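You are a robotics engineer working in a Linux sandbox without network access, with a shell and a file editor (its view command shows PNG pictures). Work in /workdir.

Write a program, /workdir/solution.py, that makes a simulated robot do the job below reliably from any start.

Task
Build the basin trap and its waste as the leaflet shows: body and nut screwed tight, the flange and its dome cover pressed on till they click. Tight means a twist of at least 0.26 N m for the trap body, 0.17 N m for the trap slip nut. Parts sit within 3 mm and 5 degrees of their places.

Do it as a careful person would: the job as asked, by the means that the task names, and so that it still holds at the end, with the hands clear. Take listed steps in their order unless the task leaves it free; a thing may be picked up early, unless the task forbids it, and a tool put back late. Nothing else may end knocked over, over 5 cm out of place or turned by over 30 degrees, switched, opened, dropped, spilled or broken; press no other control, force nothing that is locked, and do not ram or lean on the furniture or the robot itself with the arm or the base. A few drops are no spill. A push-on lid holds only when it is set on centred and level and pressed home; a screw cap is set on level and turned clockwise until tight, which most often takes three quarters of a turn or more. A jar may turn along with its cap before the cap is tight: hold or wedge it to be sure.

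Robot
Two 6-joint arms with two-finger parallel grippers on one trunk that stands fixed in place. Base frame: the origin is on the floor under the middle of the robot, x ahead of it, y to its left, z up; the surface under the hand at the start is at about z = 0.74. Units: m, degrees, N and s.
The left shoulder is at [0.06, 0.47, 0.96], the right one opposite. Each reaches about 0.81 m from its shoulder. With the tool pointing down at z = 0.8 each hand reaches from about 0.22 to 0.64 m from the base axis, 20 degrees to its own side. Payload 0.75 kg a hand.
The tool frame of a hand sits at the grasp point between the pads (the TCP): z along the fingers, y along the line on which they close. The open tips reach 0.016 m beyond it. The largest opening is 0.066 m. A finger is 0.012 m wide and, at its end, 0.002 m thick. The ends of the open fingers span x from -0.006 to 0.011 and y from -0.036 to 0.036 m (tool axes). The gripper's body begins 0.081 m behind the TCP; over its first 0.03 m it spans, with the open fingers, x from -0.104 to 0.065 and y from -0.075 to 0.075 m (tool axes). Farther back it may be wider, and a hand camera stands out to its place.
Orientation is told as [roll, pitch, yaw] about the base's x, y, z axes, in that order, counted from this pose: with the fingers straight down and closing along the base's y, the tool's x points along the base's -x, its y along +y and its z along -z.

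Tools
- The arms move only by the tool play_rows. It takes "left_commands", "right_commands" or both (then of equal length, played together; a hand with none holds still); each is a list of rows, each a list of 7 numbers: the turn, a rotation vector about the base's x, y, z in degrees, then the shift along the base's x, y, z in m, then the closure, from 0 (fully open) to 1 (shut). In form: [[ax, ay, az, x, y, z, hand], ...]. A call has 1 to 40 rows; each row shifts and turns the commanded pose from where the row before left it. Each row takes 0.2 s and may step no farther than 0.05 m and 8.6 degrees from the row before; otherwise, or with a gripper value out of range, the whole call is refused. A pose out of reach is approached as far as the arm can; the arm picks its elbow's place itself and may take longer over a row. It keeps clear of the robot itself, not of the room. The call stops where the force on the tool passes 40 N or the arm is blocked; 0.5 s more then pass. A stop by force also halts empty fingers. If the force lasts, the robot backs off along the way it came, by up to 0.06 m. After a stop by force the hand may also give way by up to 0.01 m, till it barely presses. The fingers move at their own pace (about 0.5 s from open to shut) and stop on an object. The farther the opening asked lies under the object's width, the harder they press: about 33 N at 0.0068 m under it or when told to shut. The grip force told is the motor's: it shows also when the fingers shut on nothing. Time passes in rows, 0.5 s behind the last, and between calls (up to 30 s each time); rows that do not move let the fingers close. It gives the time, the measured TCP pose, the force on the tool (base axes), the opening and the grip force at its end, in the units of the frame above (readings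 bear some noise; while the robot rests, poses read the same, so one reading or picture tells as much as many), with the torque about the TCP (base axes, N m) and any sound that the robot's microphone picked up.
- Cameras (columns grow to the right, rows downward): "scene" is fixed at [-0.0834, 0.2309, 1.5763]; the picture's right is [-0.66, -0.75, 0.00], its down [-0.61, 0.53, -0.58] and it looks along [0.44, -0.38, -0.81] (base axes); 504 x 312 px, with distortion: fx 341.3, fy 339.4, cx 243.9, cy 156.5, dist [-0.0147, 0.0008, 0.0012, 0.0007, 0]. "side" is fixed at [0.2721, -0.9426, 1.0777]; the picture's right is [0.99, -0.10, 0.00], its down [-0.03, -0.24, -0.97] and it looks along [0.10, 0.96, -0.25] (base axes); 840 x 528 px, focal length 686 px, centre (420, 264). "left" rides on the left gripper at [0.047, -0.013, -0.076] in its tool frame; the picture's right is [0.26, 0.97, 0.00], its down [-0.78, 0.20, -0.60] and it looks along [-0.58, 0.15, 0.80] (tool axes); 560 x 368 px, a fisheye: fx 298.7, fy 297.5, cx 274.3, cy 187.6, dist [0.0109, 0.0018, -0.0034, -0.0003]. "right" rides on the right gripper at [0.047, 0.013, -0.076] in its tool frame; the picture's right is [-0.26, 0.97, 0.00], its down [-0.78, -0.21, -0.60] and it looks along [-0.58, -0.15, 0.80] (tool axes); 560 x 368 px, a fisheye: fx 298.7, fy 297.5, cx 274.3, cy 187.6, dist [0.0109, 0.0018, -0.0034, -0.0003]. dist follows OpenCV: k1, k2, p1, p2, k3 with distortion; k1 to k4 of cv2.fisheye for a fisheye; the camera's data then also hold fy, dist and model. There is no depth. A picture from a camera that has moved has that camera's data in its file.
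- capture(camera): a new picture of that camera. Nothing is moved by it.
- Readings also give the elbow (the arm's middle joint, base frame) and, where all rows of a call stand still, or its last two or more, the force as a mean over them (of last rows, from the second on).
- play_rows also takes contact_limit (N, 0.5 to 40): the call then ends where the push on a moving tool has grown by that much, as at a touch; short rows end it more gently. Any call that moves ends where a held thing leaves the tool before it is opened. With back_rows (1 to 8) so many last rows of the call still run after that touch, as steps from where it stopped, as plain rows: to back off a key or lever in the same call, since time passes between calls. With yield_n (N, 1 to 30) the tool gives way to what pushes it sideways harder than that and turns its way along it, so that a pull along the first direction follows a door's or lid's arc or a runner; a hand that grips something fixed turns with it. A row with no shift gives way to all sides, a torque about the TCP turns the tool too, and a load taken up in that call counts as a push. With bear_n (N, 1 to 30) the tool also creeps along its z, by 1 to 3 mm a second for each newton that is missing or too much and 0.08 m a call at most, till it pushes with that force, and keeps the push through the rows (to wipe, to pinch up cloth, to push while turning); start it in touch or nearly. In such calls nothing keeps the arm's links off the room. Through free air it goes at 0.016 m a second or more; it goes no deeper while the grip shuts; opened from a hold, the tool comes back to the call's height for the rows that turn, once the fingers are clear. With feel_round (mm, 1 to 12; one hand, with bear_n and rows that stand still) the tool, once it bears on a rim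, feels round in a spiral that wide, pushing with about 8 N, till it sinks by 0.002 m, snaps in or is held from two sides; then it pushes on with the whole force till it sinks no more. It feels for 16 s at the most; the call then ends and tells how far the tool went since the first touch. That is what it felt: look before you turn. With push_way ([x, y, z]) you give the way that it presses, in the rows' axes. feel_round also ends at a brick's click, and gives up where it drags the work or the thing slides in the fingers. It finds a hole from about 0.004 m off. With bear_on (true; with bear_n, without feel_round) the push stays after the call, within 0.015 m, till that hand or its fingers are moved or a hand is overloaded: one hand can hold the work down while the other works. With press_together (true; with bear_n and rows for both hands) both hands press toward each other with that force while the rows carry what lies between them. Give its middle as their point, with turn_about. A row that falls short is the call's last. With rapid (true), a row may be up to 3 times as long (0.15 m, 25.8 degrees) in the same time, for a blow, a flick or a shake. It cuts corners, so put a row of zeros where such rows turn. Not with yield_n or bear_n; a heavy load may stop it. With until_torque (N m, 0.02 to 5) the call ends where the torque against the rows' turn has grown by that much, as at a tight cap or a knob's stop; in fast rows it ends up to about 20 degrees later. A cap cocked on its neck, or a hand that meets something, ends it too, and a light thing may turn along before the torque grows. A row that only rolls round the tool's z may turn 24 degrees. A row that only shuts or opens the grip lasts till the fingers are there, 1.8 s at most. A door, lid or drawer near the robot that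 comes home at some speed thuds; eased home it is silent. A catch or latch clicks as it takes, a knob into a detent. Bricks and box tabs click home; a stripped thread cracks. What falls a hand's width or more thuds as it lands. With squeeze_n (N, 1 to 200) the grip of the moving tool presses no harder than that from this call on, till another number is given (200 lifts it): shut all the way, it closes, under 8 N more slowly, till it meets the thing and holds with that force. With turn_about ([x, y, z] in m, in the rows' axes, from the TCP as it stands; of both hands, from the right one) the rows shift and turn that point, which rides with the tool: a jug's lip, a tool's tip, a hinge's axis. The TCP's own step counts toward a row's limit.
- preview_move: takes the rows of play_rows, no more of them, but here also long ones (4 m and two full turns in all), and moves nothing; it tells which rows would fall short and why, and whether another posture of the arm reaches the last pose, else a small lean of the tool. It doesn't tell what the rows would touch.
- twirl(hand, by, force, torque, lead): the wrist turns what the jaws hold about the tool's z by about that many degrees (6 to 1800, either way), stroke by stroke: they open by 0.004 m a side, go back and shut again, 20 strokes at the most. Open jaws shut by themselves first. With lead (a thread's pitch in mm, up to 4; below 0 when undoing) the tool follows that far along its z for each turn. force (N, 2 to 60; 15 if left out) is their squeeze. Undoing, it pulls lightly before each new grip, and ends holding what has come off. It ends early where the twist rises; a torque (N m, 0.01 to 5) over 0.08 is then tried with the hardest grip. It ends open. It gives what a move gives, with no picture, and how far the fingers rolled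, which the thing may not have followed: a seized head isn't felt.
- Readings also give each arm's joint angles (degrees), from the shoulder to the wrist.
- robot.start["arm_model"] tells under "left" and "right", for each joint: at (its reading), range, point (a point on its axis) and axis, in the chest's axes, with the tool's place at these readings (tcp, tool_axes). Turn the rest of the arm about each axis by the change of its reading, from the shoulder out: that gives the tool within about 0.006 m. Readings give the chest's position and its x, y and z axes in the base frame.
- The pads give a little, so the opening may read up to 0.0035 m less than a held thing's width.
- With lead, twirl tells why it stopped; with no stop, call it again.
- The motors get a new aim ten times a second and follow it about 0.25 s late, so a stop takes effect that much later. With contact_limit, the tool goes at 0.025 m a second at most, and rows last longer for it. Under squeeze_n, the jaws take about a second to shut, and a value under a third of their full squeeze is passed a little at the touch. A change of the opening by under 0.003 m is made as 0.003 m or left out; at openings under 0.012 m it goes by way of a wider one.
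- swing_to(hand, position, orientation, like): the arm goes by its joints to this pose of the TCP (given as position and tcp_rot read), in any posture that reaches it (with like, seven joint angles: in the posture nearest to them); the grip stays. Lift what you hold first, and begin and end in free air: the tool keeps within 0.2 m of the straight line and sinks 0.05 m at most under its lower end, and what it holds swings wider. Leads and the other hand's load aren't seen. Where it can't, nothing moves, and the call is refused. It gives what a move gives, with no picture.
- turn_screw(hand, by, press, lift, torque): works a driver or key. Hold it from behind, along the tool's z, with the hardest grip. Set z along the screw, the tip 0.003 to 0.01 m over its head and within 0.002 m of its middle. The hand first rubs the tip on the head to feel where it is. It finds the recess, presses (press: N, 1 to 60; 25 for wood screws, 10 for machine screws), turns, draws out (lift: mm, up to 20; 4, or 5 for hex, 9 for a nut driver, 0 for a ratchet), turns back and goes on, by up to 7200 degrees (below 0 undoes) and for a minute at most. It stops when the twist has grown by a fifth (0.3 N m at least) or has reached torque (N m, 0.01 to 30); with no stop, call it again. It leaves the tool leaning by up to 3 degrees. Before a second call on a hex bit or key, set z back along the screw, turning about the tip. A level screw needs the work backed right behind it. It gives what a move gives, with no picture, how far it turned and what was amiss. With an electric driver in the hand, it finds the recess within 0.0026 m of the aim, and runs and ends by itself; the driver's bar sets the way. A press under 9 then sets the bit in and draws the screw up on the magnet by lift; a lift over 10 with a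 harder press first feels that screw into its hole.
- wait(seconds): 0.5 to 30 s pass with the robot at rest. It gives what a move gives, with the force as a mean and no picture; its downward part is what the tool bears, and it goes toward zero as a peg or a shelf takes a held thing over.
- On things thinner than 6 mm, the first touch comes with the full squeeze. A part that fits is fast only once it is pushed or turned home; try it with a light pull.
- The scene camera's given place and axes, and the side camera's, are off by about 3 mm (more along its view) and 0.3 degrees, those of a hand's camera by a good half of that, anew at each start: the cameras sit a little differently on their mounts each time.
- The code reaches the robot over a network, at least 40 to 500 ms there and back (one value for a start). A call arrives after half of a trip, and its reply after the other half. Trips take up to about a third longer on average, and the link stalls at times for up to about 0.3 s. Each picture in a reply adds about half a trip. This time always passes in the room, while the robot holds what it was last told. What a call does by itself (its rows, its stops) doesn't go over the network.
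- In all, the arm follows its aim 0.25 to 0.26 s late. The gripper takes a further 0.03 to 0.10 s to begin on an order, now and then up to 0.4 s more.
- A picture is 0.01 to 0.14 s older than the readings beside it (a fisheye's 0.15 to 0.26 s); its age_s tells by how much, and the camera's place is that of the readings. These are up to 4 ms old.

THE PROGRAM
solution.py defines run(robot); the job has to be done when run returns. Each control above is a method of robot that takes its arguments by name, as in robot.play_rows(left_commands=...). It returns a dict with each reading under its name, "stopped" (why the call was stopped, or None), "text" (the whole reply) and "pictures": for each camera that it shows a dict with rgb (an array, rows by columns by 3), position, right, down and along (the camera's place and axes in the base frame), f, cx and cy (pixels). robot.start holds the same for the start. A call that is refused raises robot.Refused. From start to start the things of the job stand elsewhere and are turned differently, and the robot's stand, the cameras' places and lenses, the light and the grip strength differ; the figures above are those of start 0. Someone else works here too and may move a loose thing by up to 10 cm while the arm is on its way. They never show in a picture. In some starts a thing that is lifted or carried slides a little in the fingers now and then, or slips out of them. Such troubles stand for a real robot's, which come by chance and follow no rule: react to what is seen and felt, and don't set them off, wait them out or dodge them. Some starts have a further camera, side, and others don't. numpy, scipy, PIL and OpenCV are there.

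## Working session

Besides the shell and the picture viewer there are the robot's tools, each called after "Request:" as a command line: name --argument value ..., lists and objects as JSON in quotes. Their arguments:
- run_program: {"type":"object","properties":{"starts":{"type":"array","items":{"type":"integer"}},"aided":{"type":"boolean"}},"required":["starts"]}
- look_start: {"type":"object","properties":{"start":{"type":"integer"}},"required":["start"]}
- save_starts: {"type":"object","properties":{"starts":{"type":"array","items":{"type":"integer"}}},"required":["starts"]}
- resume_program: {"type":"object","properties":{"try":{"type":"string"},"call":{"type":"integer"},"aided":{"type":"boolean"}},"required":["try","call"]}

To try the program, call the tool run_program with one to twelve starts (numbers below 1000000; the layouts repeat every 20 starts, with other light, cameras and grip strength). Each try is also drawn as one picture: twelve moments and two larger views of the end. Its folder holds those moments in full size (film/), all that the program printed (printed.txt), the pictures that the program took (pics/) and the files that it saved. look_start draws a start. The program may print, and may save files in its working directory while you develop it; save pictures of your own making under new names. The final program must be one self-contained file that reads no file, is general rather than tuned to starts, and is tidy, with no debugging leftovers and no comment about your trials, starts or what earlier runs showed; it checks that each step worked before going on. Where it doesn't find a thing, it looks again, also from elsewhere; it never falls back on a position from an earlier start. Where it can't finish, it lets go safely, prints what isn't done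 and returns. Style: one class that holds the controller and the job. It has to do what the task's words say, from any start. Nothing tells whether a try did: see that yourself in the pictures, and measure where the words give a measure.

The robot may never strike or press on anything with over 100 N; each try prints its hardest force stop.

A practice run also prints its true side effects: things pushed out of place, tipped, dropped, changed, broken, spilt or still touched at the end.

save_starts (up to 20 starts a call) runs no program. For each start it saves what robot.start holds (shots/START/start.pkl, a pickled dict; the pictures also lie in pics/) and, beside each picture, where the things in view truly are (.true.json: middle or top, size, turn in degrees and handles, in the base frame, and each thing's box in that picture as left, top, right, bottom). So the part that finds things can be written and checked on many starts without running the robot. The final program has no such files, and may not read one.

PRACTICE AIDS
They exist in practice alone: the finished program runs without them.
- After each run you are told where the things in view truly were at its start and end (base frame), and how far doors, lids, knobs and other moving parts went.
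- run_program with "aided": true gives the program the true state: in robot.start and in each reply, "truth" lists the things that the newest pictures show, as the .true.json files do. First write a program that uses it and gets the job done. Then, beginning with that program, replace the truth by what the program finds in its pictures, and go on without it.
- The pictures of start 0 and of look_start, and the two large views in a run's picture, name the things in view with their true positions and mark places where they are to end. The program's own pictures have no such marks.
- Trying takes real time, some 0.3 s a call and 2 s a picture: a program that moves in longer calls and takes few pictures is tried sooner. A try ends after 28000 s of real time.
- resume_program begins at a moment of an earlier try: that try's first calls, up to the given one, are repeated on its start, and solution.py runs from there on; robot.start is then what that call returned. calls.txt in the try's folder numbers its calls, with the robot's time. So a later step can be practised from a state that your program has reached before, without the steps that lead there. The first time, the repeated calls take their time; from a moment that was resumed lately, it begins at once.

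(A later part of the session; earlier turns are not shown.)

```bash
cd /workdir && cat src/o_stock.py
```

```text
    # -------------------------------------------------------------- keeping track of the parts

    def view(self, arm, *wish):
        """Go to a viewpoint and look; a list of that one shot, or of none if there is no such place."""
        q = self.viewpoint(arm, *wish)
        if q is None:
            return []
        self.travel(arm, q)
        return [self.look(arm)]

    def look_round(self, spots):
        """Shots of some spots by both hands, from above the height of anything that lies about."""
        shots, self.unknown_height = [], 0.115
        try:
            for arm in self.arms:
                for point, swing in spots(MIRROR[arm.name]):
                    swing += self.chance.uniform(-25, 25)
                    shots += self.view(arm, point, 0.27, 10, bearing(point - self.shoulder(arm)) + swing)
                self.park(arm)
        finally:
            self.unknown_height = 0.0
        return shots

    def take_stock(self, shots=()):
        """Find every part anew. Where one is in doubt, look at its likeliest places again."""
        shots = [*shots, *self.look_round(
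            lambda side: [(np.array([x, side * y, 0]), side * swing) for x, y, swing in OVERVIEW])]
        if self.stack:
            self.stack = [part for part in self.stack if part.name in self.done]
            self.parts = {part.name: part for part in self.stack}
            self.square_up()
            self.search_stack(shots, 5, 0.02)
        doubts = self.find_loose_parts(shots)
        if doubts:
            shots += self.look_round(lambda side: [(point, swing) for point in doubts for swing in (-45, 45)
                                                   if side * point[1] < 0.1])
            self.find_loose_parts(shots)
        if self.offered and self.offered not in self.done:
            self.find_offered_part()

    def find_offered_part(self):
        """Unless the present step's part plainly lies loose, look for it on the stack from near."""
        loose, seat = self.parts.get(self.step), RECIPES[self.step].seat
        if loose and loose.worth > 0.2 and self.step not in self.clicked:
            return
        part = self.parts[self.step] = new_part(self.step, pose(self.on_axis(seat + 0.01)))
        target, shots = self.on_axis(seat + part.height), []
        for arm in self.arms:
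            shots += self.view(arm, target, 0.18, 40, bearing(target - self.shoulder(arm)))
            self.park(arm)
        self.find_stack(shots)
        if self.step == "body":
            find_spout(part, shots, self.parts_but(part))
        if self.step in self.clicked:
            self.stack.append(part)
        elif not self.find_on_stack(part, shots):
            del self.parts[self.step]
            self.parts.update({self.step: loose} if loose else {})

    def find_loose_parts(self, shots):
        """Look for each part that is not built in; return the places that are in doubt."""
        hull, vacant = hull_of(shots, self.leaflet)
        self.parts, doubts = {part.name: part for part in self.stack}, []
        for name in ("washer", "ring", "body", "bowl", "nut", "pipe", "basket", "seal", "flange", "dome"):
            if name in self.parts:
                continue
            part, found = new_part(name), self.parts_but()
            free = vacant & (distance_to(FIELD[:, :, 3].reshape(-1, 3), found).reshape(vacant.shape) > 0.008)
            results = find_part(part, shots, hull, free, found)
            if results and results[0][0] < 0.15:
                doubts.append(carry(results[0][1], Z * part.height / 2))
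            if results and results[0][0] > 0.1:
                (part.worth, part.pose), self.parts[name] = results[0], part
        return doubts

    def refit(self, part, shots, shift):
        """Fit a loose part anew within some millimetres of its known place; tell whether it is there.
        Seen from its end, a lying part hardly shows how it is turned, so what is known of that counts."""
        others, known = self.parts_but(part), part.pose
        seek(part, shots, others, sliding(part, shift, 8), 22)
        trials = [(come_to_rest(part, shots, others), part.pose)]
        if abs(known[2, 2]) < 0.7:
            part.pose = known
            seek(part, shots, others, play_of(part, [shift, shift, 2], [0, 0, 0]), 22)
            polish([(part, tumbling(part, 2, 1))], shots, others)
            trials.append((agreement(part, shots, others) + 0.07, part.pose))
        part.pose = max(trials, key=lambda trial: trial[0])[1]
        return is_seen(part, shots, others)

    def hold_freedom(self, arm, scale):
        """How a held part may lie in the fingers: a pinched ring droops, any part pivots on the pads."""
        part, tool = arm.held, self.tool(arm)
        pivot = carry(tool, [PAD_MIDDLE, 0, TIP - RECIPES[part.name].depth])
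        turns = [6 * scale if part.name in WALL else 1.5, 4 * scale, 3 * (part.name == "body")]
        return play_of(part, [2 * scale, 1, 2 * scale], turns, tool[:3, :3], pivot)

    def check_hold(self, arm, shot):
        """See how the held part lies in the fingers now."""
        part, trials = arm.held, []
        if not grips(arm, part):
            raise Setback("the %s is not in the hand as it should be" % part.name)
        for scale in (1, 2.5, 6):
            part.pose = shot.tool @ arm.hold
            seek(part, [shot], [], self.hold_freedom(arm, scale), int(10 + 8 * scale))
            seek(part, [shot], [], self.hold_freedom(arm, 0.7), 10)
            polish([(part, self.hold_freedom(arm, 0.7))], [shot], [])
            trials.append((agreement(part, [shot], []) - 0.012 * scale, part.pose))
        part.pose = max(trials, key=lambda trial: trial[0])[1]
        arm.hold = inverse(shot.tool) @ part.pose

    def find_stack(self, shots, shift=3):
        """Fit the stack as one within some millimetres of its known place, as the first shot has it.
        The other shots are made to agree with that."""
        whole, others = joined(self.stack), self.parts_but(*self.stack)
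        twist = 6 * ("body" in [part.name for part in self.stack])
        for share in (1, 0.3):
            seek(whole, shots, others, play_of(whole, [shift * share] * 2 + [0], [0, 0, twist * share]), 8 + 2 * shift)
        polish([(whole, play_of(whole, [2, 2, 0], [0, 0, twist / 3]))], shots, others, MM)
        move_along(self.stack, whole.pose)
        return agreement(whole, shots, others)

    def search_stack(self, shots, steps, pitch):
        """Find the stack and its spout within so many steps of its known place, or raise a setback."""
        whole, trials = joined(self.stack), []
        start, body = whole.pose, self.parts.get("body")
        for x, y in product(np.arange(-steps, steps + 1) * pitch, repeat=2):
            whole.pose = shifted(start, [x, y, 0])
            near = shots if len(shots) < 4 else nearest_shots(shots, whole.pose[:3, 3], 4)
            score = seek(whole, near, [], play_of(whole, [0.55 * pitch / MM] * 2 + [0], [0, 0, 0]), 18)
            trials.append((score + 0.02 * (x == y == 0), whole.pose, near))
        _, whole.pose, near = max(trials, key=lambda trial: trial[0])
        move_along(self.stack, whole.pose)
        if any(part is body for part in self.stack):
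            find_spout(body, near, self.parts_but(body))
        if self.find_stack(near) < 0.05:
            raise Setback("the stack is not to be seen")

    def square_up(self):
        """Think of the built parts as being home, on the bowl's axis."""
        foot = self.stack[0].pose[:3, 3] * [1, 1, 0]
        for part in self.stack:
            if part.name in self.done:
                part.pose = pose(foot + Z * RECIPES[part.name].seat, turn(Z * bearing(part.pose[:3, 0])))

    def on_axis(self, height):
        """The point at that height on the axis of the part that the present step's part goes onto."""
        base = self.parts[RECIPES[self.step].onto].pose
        return carry(base, Z * (height - base[2, 3]) / base[2, 2])

    def stack_top(self):
        return max(part.pose[2, 3] + part.height for part in self.stack)

    def find_on_stack(self, part, shots):
        """Look for a part along the stack. Count it to the stack if it is there, and tell whether it is."""
        self.stack = [other for other in self.stack if other is not part]
        how, trials, others = RECIPES[part.name], [], self.parts_but(part)
        rotation = turn(Z * bearing(part.pose[:3, 0]))
        for height in np.arange(how.seat, max(how.meets, how.freed) + 4 * MM, 3 * MM):
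            part.pose = pose(self.on_axis(height), rotation)
            seek(part, shots, others, play_of(part, [1.5, 1.5, 2], [4, 4, 15 * (part.name == "body")]), 12)
            polish([(part, tumbling(part, 1, 3))], shots, others)
            trials.append((agreement(part, shots, others), part.pose))
        for _, part.pose in sorted(trials, key=lambda trial: -trial[0])[:4]:
            if is_seen(part, shots, others):
                self.stack.append(part)
                return True
        return False

    def watch(self, arm, height):
        """Have the other hand look at the stack at that height, across this hand's own view."""
        watcher, target = self.other(arm), self.stack[0].pose[:3, 3] + Z * height
        return self.view(watcher, target, 0.16, 50, bearing(self.tool(arm)[:3, 1]), True)

    def height_over_seat(self, part, shots):
        """How far a part on the stack is from home, its lean counted in."""
        if not self.find_on_stack(part, shots):
            raise Setback("the %s is not on the stack" % part.name)
        rim = carry(part.pose, circle(12) * part.pieces[0].tubes[0, 1])
        return (rim[:, 2].max() + part.pose[2, 3]) / 2 - RECIPES[part.name].seat

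    def inspect(self, arm, part):
        """See with both hands where a part has got to on the stack; return how far it is from home."""
        shots = [self.look(arm), *self.watch(arm, RECIPES[part.name].seat + part.height)]
        self.stack = [other for other in self.stack if other is not part]
        self.find_stack(shots)
        return self.height_over_seat(part, shots)
```

```bash
cd /workdir && cat src/a_geometry.py src/b_pictures.py src/c_calibration.py
```

```text
"""Builds the basin trap and its waste in the order of the leaflet.

Lengths are in metres and angles in degrees unless a comment says otherwise.
Poses are 4 x 4 matrices, told from the middle of the work board's top. Each arm is calibrated against the outline of the work
board, and each part is located by fitting its shape to the hand cameras' pictures.
"""
from contextlib import suppress
from itertools import groupby, product
from types import SimpleNamespace

import cv2
import numpy as np
from scipy.linalg import block_diag
from scipy.spatial import cKDTree
from scipy.spatial.transform import Rotation

MM = 0.001
X, Y, Z = np.eye(3)
HANDS = ("left", "right")


# ------------------------------------------------------------------ poses

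def unit(v):
    return v / (np.linalg.norm(v, axis=-1, keepdims=True) + 1e-12)


def turn(vector):
    """Rotation matrix of a rotation vector."""
    return cv2.Rodrigues(np.radians(np.array(vector, float)))[0]


def turn_of(matrix):
    """Rotation vector of a rotation matrix."""
    return np.degrees(Rotation.from_matrix(matrix[:3, :3]).as_rotvec())


def turn_onto(a, b):
    """The smallest rotation that takes direction a to direction b."""
    axis = np.cross(a, b)
    return turn(unit(axis if axis.any() else np.cross(a, [0.6, 0.8, 0.0])) * angle(a, b))


def angle(a, b):
    return float(np.degrees(np.arccos(np.clip(unit(a) @ unit(b), -1, 1))))


def bearing(v):
    return float(np.degrees(np.arctan2(v[1], v[0])))


def wrap(degrees):
    return (degrees + 180) % 360 - 180


def pose(position=(0, 0, 0), rotation=np.eye(3)):
    matrix = np.eye(4)
    matrix[:3, :3], matrix[:3, 3] = rotation, position
    return matrix


def inverse(matrix):
    return pose(-matrix[:3, 3] @ matrix[:3, :3], matrix[:3, :3].T)


def carry(matrix, points):
    """Points of a frame, told in the frame's parent."""
    return np.asarray(points) @ matrix[:3, :3].T + matrix[:3, 3]


def shifted(matrix, shift):
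    return pose(matrix[:3, 3] + shift, matrix[:3, :3])


def turned(matrix, rotation, centre):
    return pose(centre + rotation @ (matrix[:3, 3] - centre), rotation @ matrix[:3, :3])


def nudged(matrix, step):
    """The pose moved by six numbers: a shift, then a turn about its origin."""
    return pose(matrix[:3, 3] + step[:3], turn(step[3:]) @ matrix[:3, :3])


def step_between(a, b):
    return np.r_[b[:3, 3] - a[:3, 3], turn_of(b[:3, :3] @ a[:3, :3].T)]


def slopes(function, x, steps):
    """Value and numeric Jacobian of a function."""
    value = function(x)
    return value, np.stack([(function(x + d) - value) / d.sum() for d in np.diag(steps)], -1)


# ------------------------------------------------------------------ arm kinematics

SHOULDER = {"left": np.array([0.06, 0.47, 0.96]), "right": np.array([0.06, -0.47, 0.96])}
MIRROR = {"left": -1, "right": 1}
UPPER_ARM, FOREARM, HAND_LENGTH = np.array([0.06, 0.0, 0.3]), 0.3, 0.1997
JOINT_LOW = np.array([-175, -104, 20, -172, -102, -172])
JOINT_HIGH = np.array([175, 68, 175, 172, 123, 172])
# Within this many degrees of straight, rows may flip the wrist over.
STRAIGHT_WRIST = 10
STIFFNESS = np.array([170, 255, 400, 58, 123, 15])  # N m per radian
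FINGERS_DOWN = np.diag([-1.0, 1.0, -1.0])
WRIST_TO_TOOL = np.array([[0.0, 0, 1], [0, 1, 0], [-1, 0, 0]])


def forearm_axes(hand, q):
    return turn(Z * MIRROR[hand] * q[0]) @ turn(Y * (q[1] + q[2] - 90))


def elbow_at(hand, q):
    return SHOULDER[hand] + turn(Z * MIRROR[hand] * q[0]) @ turn(Y * q[1]) @ UPPER_ARM


def forward(hand, q):
    """Tool pose at the joint angles q."""
    side, forearm = MIRROR[hand], forearm_axes(hand, q)
    wrist = forearm @ turn(X * side * q[3]) @ turn(Y * q[4]) @ turn(X * side * q[5])
    position = elbow_at(hand, q) + forearm[:, 0] * FOREARM + wrist[:, 0] * HAND_LENGTH
    return pose(position, wrist @ WRIST_TO_TOOL)


def backward(hand, tool, near):
    """Joint angles for a tool pose, with the wrist nearest to that of near; None if too far."""
    side, upper = MIRROR[hand], np.linalg.norm(UPPER_ARM)
    wrist = tool[:3, 3] - tool[:3, 2] * HAND_LENGTH - SHOULDER[hand]
    span = np.linalg.norm(wrist)
    if not 0.1 < span < upper + FOREARM:
        return None
    raised = np.arccos((upper**2 + span**2 - FOREARM**2) / (2 * upper * span))
    bent = np.arccos((span**2 - upper**2 - FOREARM**2) / (2 * upper * FOREARM))
    crank = np.arctan2(UPPER_ARM[0], UPPER_ARM[2])
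    arm = np.degrees([side * np.arctan2(wrist[1], wrist[0]),
                      np.arccos(wrist[2] / span) - raised - crank, bent + crank])
    m = forearm_axes(hand, arm).T @ tool[:3, :3] @ WRIST_TO_TOOL.T
    options = [np.r_[arm, np.degrees([side * np.arctan2(s * m[1, 0], -s * m[2, 0]),
                                      s * np.arccos(np.clip(m[0, 0], -1, 1)),
                                      side * np.arctan2(s * m[0, 1], s * m[0, 2])])]
               for s in (1, -1)]
    return min(options, key=lambda q: np.abs(q - near)[3:5].sum())


def allowed(q):
    return (JOINT_LOW < q).all() and (q < JOINT_HIGH).all() and abs(q[4]) > STRAIGHT_WRIST


def tool_axes(heading, lean=0.0, roll=0.0):
    """Fingers down, leaning out toward a heading, rolled anticlockwise as seen from above."""
    return turn(Z * heading) @ turn(-Y * lean) @ turn(Z * roll) @ FINGERS_DOWN


def jacobian(hand, q):
    """How the tool shifts and turns for one degree of each joint."""
    tool = forward(hand, q)
    return slopes(lambda at: step_between(tool, forward(hand, at)), q, [0.01] * 6)[1]


def sharpened(hand, q, tool):
    """Joint readings, made to agree with the finer reading of the tool's pose."""
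    weights = np.array([2000] * 3 + [2.5] * 3)
    slope = jacobian(hand, q) * weights[:, None]
    return q + np.linalg.solve(slope.T @ slope + np.eye(6), slope.T @ (step_between(forward(hand, q), tool) * weights))


def strain_for(hand, q, force):
    """How far the motors must aim past q for the tool to push with a force."""
    return np.degrees(np.degrees(jacobian(hand, q)[:3]).T @ force / STIFFNESS)


def leverage(hand, q):
    """How hard the arm's weight bears on each joint, against a usual working posture."""
    tool = forward(hand, q)
    places = [elbow_at(hand, q), tool[:3, 3] - tool[:3, 2] * HAND_LENGTH, tool[:3, 3]]
    out = (places - SHOULDER[hand]) @ turn(Z * MIRROR[hand] * q[0])[:, 0]
    return np.array([1, out.sum() / 1.1, (out - out[0]).sum() / 0.6, 1, 1, 1])


# ------------------------------------------------------------------ pictures

def bulge(lens, theta):
    """The fisheye's stretch at an angle (in radians) from its axis."""
    return np.polyval([*lens.dist[::-1], 1], theta**2)


def project(shot, points):
    """Pixels at which a shot shows the points."""
    seen = (points - shot.camera[:3, 3]) @ shot.camera[:3, :3]
    off = np.hypot(seen[..., 0], seen[..., 1]) + 1e-12
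    theta = np.arctan2(off, seen[..., 2])
    stretch = theta * bulge(shot.lens, np.minimum(theta, 1.4)) / off
    return seen[..., :2] * stretch[..., None] * shot.lens.focus + shot.lens.centre


def rays(lens, pixels):
    """Directions of pixels in the camera's axes."""
    flat = (pixels - lens.centre) / lens.focus
    theta = off = np.linalg.norm(flat, axis=-1, keepdims=True) + 1e-12
    for _ in range(4):
        theta = off / bulge(lens, theta)
    return np.concatenate([flat * np.sin(theta) / off, np.cos(theta)], -1)


def on_level(camera, directions, height=0.0):
    """Where rays of a camera meet a level plane."""
    ways = directions @ camera[:3, :3].T
    return camera[:3, 3] + ways * (height - camera[2, 3]) / np.minimum(ways[..., 2:], -1e-3)


def sample(image, pixels):
    """Values of an image at a table of pixels; zero outside it."""
    return cv2.remap(image, pixels.astype(np.float32), None, cv2.INTER_LINEAR)


def peak(rows):
    """Place and height of the highest value of each row."""
    at = np.clip(rows.argmax(1), 1, rows.shape[1] - 2)
    before, top, after = (rows[np.arange(len(rows)), at + k] for k in (-1, 0, 1))
    return at + np.clip(0.5 * (before - after) / (before - 2 * top + after - 1e-9), -1, 1), top


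def is_teal(image):
    red, green, blue = np.moveaxis(image, -1, 0)
    return (green - red > 0.15 * green + 2) & (green > 35) & (abs(blue - green) < 0.28 * green)


def is_wood(image):
    red, green, blue = np.moveaxis(image, -1, 0)
    return (red > green - 8) & (red - blue > 0.12 * red + 2) & (red > 60)


def board_outline(shot):
    """Rays to the line where the board's teal meets its white rim, and to one pixel outside it."""
    teal = cv2.morphologyEx(is_teal(shot.image).astype(np.uint8), cv2.MORPH_OPEN, np.ones((3, 3)))
    contours = cv2.findContours(teal, cv2.RETR_EXTERNAL, cv2.CHAIN_APPROX_NONE)[0]
    contours = [c[:, 0].astype(float) for c in contours if cv2.contourArea(c) > 400]
    if not contours:
        return np.zeros((2, 0, 3))
    pixels = np.vstack(contours)[::5]
    along = unit(np.vstack([np.roll(c, -6, 0) - np.roll(c, 6, 0) for c in contours]))[::5]
    outward = along[:, ::-1] * [-1, 1]
    reach = np.linalg.norm(on_level(shot.camera, rays(shot.lens, pixels)) - shot.camera[:3, 3], axis=1)
    past_rim = np.outer(shot.lens.focus[0] / reach, [0.012, 0.018, 0.024])
    beyond = sample(shot.image, pixels[:, None] + past_rim[..., None] * outward[:, None])
    red = sample(shot.image, pixels[:, None] + np.arange(-4, 4.1, 0.5)[:, None] * outward[:, None])[..., 0]
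    at, rise = peak(red[:, 2:] - red[:, :-2])
    pixels += (at / 2 - 3.5)[:, None] * outward
    good = (rise > 12) & is_wood(beyond).any(1) & (red.min(1) > 0)
    return rays(shot.lens, np.stack([pixels, pixels + outward])[:, good])


# ------------------------------------------------------------------ calibration

BOARD_HALF, BOARD_CORNER, BOARD_RIM = np.array([0.156, 0.2615]), 0.009, 0.004
# Heights of the table and of the rails on which the rings lie.
TABLE, RAILS = -0.008, 0.007

# An arm's errors: six joint zeros, the shift and tilt of its base, the shift and turn of its
# camera, and the pixels by which that camera's blur moves the board's outline.
ERROR_SPREAD = np.r_[3, 0.7, 0.7, 2.5, 2.5, 2.5, 0.04, 0.04, 0.008, 0.4, 0.4, [2 * MM] * 3, [0.3] * 3, 0.4]
JOINT_PLAY = np.full(6, 0.05)


def base_pose(hand, errors):
    return turned(pose(errors[6:9]), turn([*errors[9:11], 0]), SHOULDER[hand] + errors[6:9])


def true_tool(hand, errors, q):
    return base_pose(hand, errors) @ forward(hand, q + errors[:6])


def true_camera(arm, errors, q):
    return true_tool(arm.name, errors, q) @ nudged(arm.mount, errors[11:17])


def beyond_board(points):
    """Signed distance of points from the board's teal area, seen from above."""
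    out = np.abs(points[..., :2]) - BOARD_HALF + BOARD_CORNER
    return np.linalg.norm(np.maximum(out, 0), axis=-1) + np.minimum(out.max(-1), 0) - BOARD_CORNER


def outline_misfit(arm, shot, errors, play):
    """Pixels by which a shot's outline misses the board, and their slopes for the errors."""
    shot.camera = true_camera(arm, errors, shot.q + play)
    shot.tool = true_tool(arm.name, errors, shot.q + play)
    on, outside = on_level(shot.camera, shot.outline)
    pixel = np.maximum(abs(beyond_board(outside) - beyond_board(on)), 0.7 * MM * shot.camera[2, 3] / 0.3)
    miss, by_camera = slopes(lambda step: beyond_board(on_level(nudged(shot.camera, step), shot.outline[0])) / pixel,
                             np.zeros(6), [1e-5] * 3 + [1e-3] * 3)
    by_errors = slopes(lambda e: step_between(shot.camera, true_camera(arm, e, shot.q + play)),
                       errors, ERROR_SPREAD * 1e-3)[1]
    return miss + errors[17], by_camera @ by_errors + np.eye(18)[17]


def calibrate(arm, shots, tolerances):
    """Refine the arm's errors from shots of the board; return the share of the outline that fits."""
    size = len(ERROR_SPREAD)
    prior = block_diag(arm.knowledge, *[np.diag(JOINT_PLAY**-2.0)] * len(shots))
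    change = np.zeros(len(prior))
    for tolerance in tolerances:
        normal, pull, misses = prior.copy(), prior @ change, []
        for index, shot in enumerate(shots):
            own = np.r_[:size, size + 6 * index:size + 6 * index + 6]
            miss, slope = outline_misfit(arm, shot, arm.errors + change[:size], change[own[size:]])
            slope = np.c_[slope, slope[:, :6]]
            weight = 0.3 / tolerance**2 / (1 + (miss / tolerance / 2)**2)**2
            normal[np.ix_(own, own)] += slope.T * weight @ slope
            pull[own] += slope.T * weight @ miss
            misses.extend(miss)
        change -= np.linalg.solve(normal, pull)
    arm.errors = arm.errors + change[:size]
    arm.knowledge = np.linalg.inv(np.linalg.inv(normal)[:size, :size])
    for shot, play in zip(shots, change[size:].reshape(-1, 6)):
        outline_misfit(arm, shot, arm.errors, play)
    return np.sum(np.abs(misses) < 1) / max(len(misses), 100)


def board_middle(shots):
    """Rough middle of the board, from where the shots show teal."""
    grid = np.stack(np.meshgrid(np.arange(0, 0.9, 0.01), np.arange(-0.6, 0.6, 0.01), [0.0]), -1)[:, :, 0]
    votes = np.zeros(grid.shape[:2], np.float32)
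    for shot in shots:
        seen = sample(shot.image, project(shot, grid))
        votes += 1.0 * is_teal(seen) - is_wood(seen)
    fit = cv2.boxFilter(np.sign(votes), -1, tuple(int(200 * half) for half in BOARD_HALF))
    return grid[np.unravel_index(fit.argmax(), fit.shape)]
```

```bash
cd /workdir && cat src/d_shapes.py src/e_fitting.py
```

```text
# ------------------------------------------------------------------ shapes

def lathe(tubes, rims=(), frame=np.eye(4)):
    """A round piece, given in mm: tubes as (bore, radius, foot, top), visible rims as (radius, height)."""
    return SimpleNamespace(tubes=np.array(tubes) * MM, rims=np.reshape(rims, (-1, 2)) * MM, frame=frame)


# Each part's frame lies in the middle of its foot, with z up as the part is built in.
SHAPES = {
    "bowl": [lathe([(0, 28.2, 0, 4), (21.1, 28.2, 4, 36.5), (21.1, 24.5, 36.5, 50)],
                   [(21.1, 50), (24.6, 49.9), (28.1, 36.5), (27.9, 0.7)])],
    "seal": [lathe([(24.7, 28.6, 0, 4)], [(24.9, 3.8), (28.5, 3.4), (24.8, 0.5), (28.3, 0.4)])],
    "body": [lathe([(24.7, 29.2, 0, 15), (17.6, 25.9, 15, 64), (17.6, 23.3, 64, 67), (17.6, 20.3, 67, 82)],
                   [(17.6, 81.9), (20.5, 81.9), (20, 68.3), (29.1, 15), (29.2, 0.3), (24.7, 0)]),
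             lathe([(14.5, 17.9, 18, 39), (15.2, 21.6, 39, 55.5)], [(21.1, 39), (20.4, 55.4), (15.2, 55.6)],
                   pose([0, 0, 0.042], turn(Y * 90)))],
    "pipe": [lathe([(13.7, 16, 0, 105)], [(13.7, 105), (16, 105), (13.7, 0), (16, 0)])],
    "washer": [lathe([(16.2, 19.3, 0, 3.5), (16.2, 20, 3.5, 7)], [(16.1, 7), (20.1, 6.8), (16.2, 0.3), (19, 0.2)])],
    "ring": [lathe([(16.3, 20.3, 0, 3)], [(16.3, 3), (20.3, 2.8), (16.3, 0), (20.3, 0.2)])],
    "nut": [lathe([(21, 25.5, 0, 21), (16.4, 24.4, 21, 24)], [(16.4, 24), (24.2, 24), (25.5, 0), (21, 0)])],
    "flange": [lathe([(16.3, 18.8, 0, 18), (13.7, 20, 18, 43), (15.9, 29.2, 43, 46)],
                     [(28.4, 45.9), (16, 46), (13.7, 43.2), (29, 43.2), (13.7, 18), (20.2, 18.3), (18.8, 0), (16.3, 0)])],
    "basket": [lathe([(0, 13, 0, 2), (11.6, 13, 2, 14), (0, 5.8, 2, 38)], [(13, 0.6), (13, 14), (11.6, 14), (5.5, 38.1)])],
    "dome": [lathe([(0, 25.9, 0, 8.3), (0, 20, 8.3, 12), (0, 10, 12, 15)], [(25.9, 8.3), (25.8, 0)])],
    "nest": [lathe([(29.5, 37, 0, 9)], [(29.5, 9), (37, 9), (37, 0)])],
    "stub": [lathe([(0, 22, 0, 10)], [(22, 10), (22, 0)])],
    "peg": [lathe([(0, 12, 0, 18)], [(12, 18), (12, 0)])],
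    "long rails": [lathe([(0, 3.5, -32, 32)], frame=pose([0, y, 0.0035], turn(Y * 90))) for y in (-0.0145, 0.0145)],
    "short rails": [lathe([(0, 3.5, -24, 24)], frame=pose([0, y, 0.0035], turn(Y * 90))) for y in (-0.0105, 0.0105)],
}


def circle(count):
    turns = np.linspace(0, 2 * np.pi, count, endpoint=False)
    return np.column_stack([np.cos(turns), np.sin(turns), 0 * turns])


def pieces(parts):
    """Each round piece of some parts, with its pose."""
    return [(piece, part.pose @ piece.frame) for part in parts for piece in part.pieces]


def edges_of(part, eye, spacing):
    """Points on a part's rims and on the sides of its walls as seen from an eye, and their ways along."""
    points, ways = [], []
    for piece, frame in pieces([part]):
        own_points, own_ways = [], []
        for radius, height in piece.rims:
            spokes = circle(int(6.3 * radius / spacing) + 4)
            own_points.append(spokes * radius + Z * height)
            own_ways.append(np.cross(Z, spokes))
        toward = carry(inverse(frame), eye) * [1, 1, 0]
        for _, radius, foot, top in piece.tubes:
            share = min(radius / np.linalg.norm(toward), 1)
            heights = np.arange(foot + spacing / 2, top - spacing / 2, spacing / np.sqrt(1.05 - share**2))
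            for side in (-1, 1):
                spoke = share * unit(toward) + side * np.sqrt(1 - share**2) * np.cross(Z, unit(toward))
                own_points.append(spoke * radius + np.outer(heights, Z))
                own_ways.append(np.outer(heights * 0 + 1, Z))
        points.append(carry(frame, np.vstack(own_points)))
        ways.append(np.vstack(own_ways) @ frame[:3, :3].T)
    return np.vstack(points), np.vstack(ways)


def hidden(points, eye, parts, skin=0.7 * MM):
    """Which points these parts hide from an eye."""
    result = np.zeros(len(points), bool)
    for piece, frame in pieces(parts):
        start = carry(inverse(frame), points)
        way = carry(inverse(frame), eye) - start + 1e-9
        bore, radius, foot, top = piece.tubes.T[..., None]
        ends = np.clip(np.sort([(foot + skin / 2 - start[:, 2]) / way[:, 2],
                                (top - skin / 2 - start[:, 2]) / way[:, 2]], 0), 0, 1)
        nearest = np.clip(-np.sum(start[:, :2] * way[:, :2], 1) / np.sum(way[:, :2]**2, 1), *ends)
        off = np.linalg.norm(start[:, :2] + np.array([*ends, nearest])[..., None] * way[:, :2], axis=-1)
        result |= ((ends[1] > ends[0]) & (off[2] < radius - skin) & (off.max(0) > bore + skin)).any(0)
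    return result


def distance_to(points, parts):
    """Signed distance of points from the nearest of some parts, their bores counted as filled."""
    result = np.full(len(points), 1.0)
    for piece, frame in pieces(parts):
        local = carry(inverse(frame), points)
        _, radius, foot, top = piece.tubes.T[..., None]
        out = np.hypot(local[:, 0], local[:, 1]) - radius
        over = np.maximum(foot - local[:, 2], local[:, 2] - top)
        apart = np.hypot(np.maximum(out, 0), np.maximum(over, 0)) + np.minimum(np.maximum(out, over), 0)
        result = np.minimum(result, apart.min(0))
    return result


def solid(points, part):
    """Which points, told in a part's own frame, lie in its walls."""
    result = np.zeros(len(points), bool)
    for piece in part.pieces:
        x, y, z = carry(inverse(piece.frame), points).T
        bore, radius, foot, top = piece.tubes.T[..., None]
        result |= ((np.hypot(x, y) > bore) & (np.hypot(x, y) < radius) & (z > foot) & (z < top)).any(0)
    return result


def new_part(name, place=np.eye(4), shape=None):
    """A part's record: its pose, its round pieces and points all over its outside."""
    shape = shape or SHAPES[name]
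    skin = [carry(piece.frame, circle(16) * radius + Z * height)
            for piece in shape for _, radius, foot, top in piece.tubes
            for height in np.linspace(foot, top, int((top - foot) / 0.02) + 2)]
    return SimpleNamespace(name=name, pose=place, pieces=shape, skin=np.vstack(skin),
                           height=shape[0].tubes[:, 3].max())


def joined(parts):
    """Several parts taken as one, in the frame of the first."""
    first = parts[0]
    return new_part(first.name, first.pose, [
        SimpleNamespace(tubes=piece.tubes, rims=piece.rims, frame=inverse(first.pose) @ frame)
        for piece, frame in pieces(parts)])


def move_along(parts, place):
    """Give the first of some parts a new pose, and take the others with it."""
    change = place @ np.linalg.inv(parts[0].pose)
    for part in parts:
        part.pose = change @ part.pose


def middle_of(part):
    return carry(part.pose, Z * part.height / 2)


def floor_under(points):
    """Height of the board or table under points."""
    return np.where(beyond_board(points) < 0.006, 0.0, TABLE)


def off_leaflet(points, leaflet):
    """Signed distance of points from the leaflet and its stand; the frame lies at its foot."""
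    x, y, z = carry(inverse(leaflet), points).T
    return np.max([0.5 * (z - TABLE) - 0.866 * x, abs(y) - 0.215, z - 0.26], 0)


def off_platform(points):
    """Signed distance of points in the robot's frame from the slab that bears its arms."""
    return np.maximum(points[:, 0] - 0.215, points[:, 2] - 0.835)


# ------------------------------------------------------------------ the gripper

# Cuts through a finger, in mm: z, from x, to x, and how far its inner and outer faces lie outside the gap.
FINGER = np.array([(16, -3, 10, 0, 2), (0, -8, 12, 1, 11), (-20, -17, 16, 2.5, 22), (-35, -23, 19, 3.5, 27),
                   (-45, -27, 25, 4, 29), (-52, -27, 26, 4.5, 29), (-72, -21, 17, 5, 28)]) * MM
# Its rail, motor, wrist and two cameras, as boxes between two corners.
HOUSING = np.array([[(-26, -77, -98), (18, 77, -72)], [(-42, -22, -135), (12, 22, -84)],
                    [(-42, -28, -215), (25, 28, -135)], [(-118, -32, -139), (-58, 32, -95)],
                    [(16, -24, -92), (65, 24, -70)]]) * MM


def finger_cuts(gap, side):
    """Corners of the cuts through one finger."""
    return np.stack([np.column_stack([FINGER[:, x], side * (gap / 2 + FINGER[:, y]), FINGER[:, 0]])
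                     for x, y in ((1, 3), (2, 3), (2, 4), (1, 4))], 1)


def finger_mask(shot, tool, gap):
    """The pixels of a shot that a hand's fingers cover."""
    mask = np.zeros(shot.image.shape[:2], np.uint8)
    for side in (-1, 1):
        cuts = finger_cuts(gap, side)
        cuts = np.linspace(cuts, np.roll(cuts, 1, 1), 6).swapaxes(0, 1).reshape(len(cuts), -1, 3)
        pixels = project(shot, carry(tool, cuts)).astype(np.int32)
        for pair in zip(pixels, pixels[1:]):
            cv2.fillConvexPoly(mask, cv2.convexHull(np.vstack(pair)), 1)
    return mask


def hand_cloud():
    """Points all over the shut hand, and for each the side to which it goes as the hand opens."""
    points, sides = [], []
    for side in (-1, 1):
        cuts = finger_cuts(0, side)
        cuts = np.linspace(cuts, np.roll(cuts, 1, 1), 3, endpoint=False)
        points.append(np.linspace(cuts[:, :-1], cuts[:, 1:], 3, endpoint=False).reshape(-1, 3))
        sides += [side] * len(points[-1])
    for low, high in HOUSING:
        grid = np.stack(np.meshgrid(*[np.linspace(a, b, int((b - a) / 0.025) + 2) for a, b in zip(low, high)]), -1)
        points.append(grid[((grid == low) | (grid == high)).any(-1)])
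        sides += [0] * len(points[-1])
    return np.vstack(points), np.outer(sides, Y)


HAND_POINTS, HAND_SIDES = hand_cloud()
# Away from the fingertips the hand's shape is known less well, so it keeps more room there.
HAND_MARGIN = np.clip(-0.1 * HAND_POINTS[:, 2], 0, 0.008)


def hand_points(tool, gap):
    return carry(tool, HAND_POINTS + HAND_SIDES * gap / 2)


# ------------------------------------------------------------------ fitting shapes to pictures

def prepare(shot, *other_hand):
    """Add to a shot the mask of the pixels that no finger covers, and the slopes of its colours."""
    fingers = finger_mask(shot, shot.tool, shot.gap)
    fingers |= (shot.image.max(-1) < 75) & (cv2.dilate(fingers, np.ones((17, 17))) > 0)
    if other_hand:
        fingers |= finger_mask(shot, *other_hand)
    shot.free = 1 - cv2.dilate(fingers, np.ones((7, 7)))
    shot.free[:2] = shot.free[-2:] = shot.free[:, :2] = shot.free[:, -2:] = 0
    shot.slopes = [cv2.Sobel(shot.image, -1, *order) * shot.free[..., None] / 8 for order in ((1, 0), (0, 1))]


def trace(part, shots, others, reach, spacing):
    """Edge strength across each visible edge point of a part, in half pixels up to the reach,
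    and the pixels by which the point moves across for a nudge of the part."""
    strengths, motions = [np.zeros((0, 4 * reach + 1))], [np.zeros((0, 6))]
    for shot in shots:
        eye = shot.camera[:3, 3]
        points, ways = edges_of(part, eye, spacing * np.linalg.norm(eye - part.pose[:3, 3]) / shot.lens.focus[0])
        shown = (sample(shot.free, project(shot, points[None]))[0] > 0) & ~hidden(points, eye, [part, *others])
        if shown.sum() < 8:
            continue
        points, ways = points[shown], ways[shown]
        pixels = project(shot, points)
        moved = (project(shot, points + 1e-4 * np.eye(3)[:, None]) - pixels) / 1e-4
        along = unit(np.einsum("nk,knp->np", ways, moved))
        across = along[:, ::-1] * [-1, 1]
        motion = np.sum(moved * across, -1).T
        motions.append(np.c_[motion, np.radians(np.cross(points - part.pose[:3, 3], motion))])
        probes = pixels[:, None] + np.arange(-reach, reach + 0.1, 0.5)[:, None] * across[:, None]
        by_x, by_y = (sample(slope, probes) for slope in shot.slopes)
        rise, stray = (np.linalg.norm(by_x * way[:, :1, None] + by_y * way[:, 1:, None], axis=-1)
                       for way in (across, along))
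        strengths.append(np.maximum(rise - stray, 0))
    return np.vstack(strengths), np.vstack(motions)


def seek(part, shots, others, freedom, reach):
    """Try nudges within the freedom (a matrix of ranges) and take the one that lies on most edges."""
    strength, motion = trace(part, shots, others, reach, 7)
    if len(strength) < 12:
        return -1.0
    worth = (strength / (strength + 8)).astype(np.float32)
    worth -= cv2.blur(worth, (21, 1))
    worth[:, [0, -1]] = 0
    rng, best = np.random.default_rng(0), np.zeros(freedom.shape[1])
    for scale, count in ((1, 900), (0.3, 300), (0.1, 200)):
        tries = best + scale * rng.uniform(-1, 1, (count, len(best))) * (np.arange(count) > 0)[:, None]
        at = np.clip(np.rint(2 * (reach + tries @ (motion @ freedom).T)), 0, 4 * reach).astype(int)
        scores = worth[np.arange(len(worth)), at].sum(1) / (len(worth) + 30) - 0.01 * np.mean(tries**2, 1)
        best = tries[scores.argmax()]
    part.pose = nudged(part.pose, freedom @ best)
    return scores.max()


def misses(part, shot, others, tolerance):
    """Pixels from a part's edges to the nearest seen ones, the weight of each, and its slopes."""
    strength, motion = trace(part, [shot], others, 4, 3)
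    offsets = np.arange(-4, 4.1, 0.5)
    crest = (strength >= np.roll(strength, 1, 1)) & (strength >= np.roll(strength, -1, 1))
    choice = np.argmax(crest * strength / (strength + 15) * np.exp(-(offsets / tolerance)**2 / 4), 1)
    at, rise = peak(np.where(abs(np.arange(len(offsets)) - choice[:, None]) <= 1, strength, 0))
    miss = at / 2 - 4
    return miss, 0.5 * rise**2 / (rise**2 + 100) / (1 + (miss / tolerance)**2)**2, motion


def polish(fits, shots, others, drift=0.0):
    """Draw the edges of some parts, given as (part, freedom), onto the nearest seen ones.
    The cameras after the first may be out of place by the drift."""
    parts = [part for part, _ in fits]
    starts, cameras = [part.pose for part in parts], [shot.camera for shot in shots]
    sizes = [freedom.shape[1] for _, freedom in fits] + [3] * len(shots)
    slots = np.split(np.arange(sum(sizes)), np.cumsum(sizes)[:-1])
    drifts, amount = drift * np.sign(np.arange(len(shots))), np.zeros(sum(sizes))
    for tolerance in (1.5, 1.0, 0.7, 0.6):
        normal, pull = 4 * np.eye(len(amount)), -4 * amount
        for ((part, freedom), own), (shot, spread, shared) in product(
                zip(fits, slots), zip(shots, drifts, slots[len(fits):])):
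            miss, weight, motion = misses(part, shot, [*parts, *others], tolerance)
            slope = np.zeros((len(miss), len(amount)))
            slope[:, own], slope[:, shared] = motion @ freedom, -spread * motion[:, :3]
            normal += slope.T * weight @ slope
            pull += slope.T * weight @ miss
        amount += np.linalg.solve(normal, pull)
        for (part, freedom), start, own in zip(fits, starts, slots):
            part.pose = nudged(start, freedom @ amount[own])
        for shot, camera, spread, shared in zip(shots, cameras, drifts, slots[len(fits):]):
            shot.camera = shifted(camera, spread * amount[shared])


def play_of(part, shifts, turns, axes=np.eye(3), centre=None):
    """Freedom to shift (mm) along some axes, and to turn about them through a centre."""
    lever = part.pose[:3, 3] - (middle_of(part) if centre is None else centre)
    columns = np.r_[np.c_[axes, np.radians(np.cross(axes.T, lever)).T], np.c_[0 * axes, axes]]
    ranges = np.r_[np.array(shifts) * MM, turns]
    return (columns * ranges)[:, ranges > 0]
```

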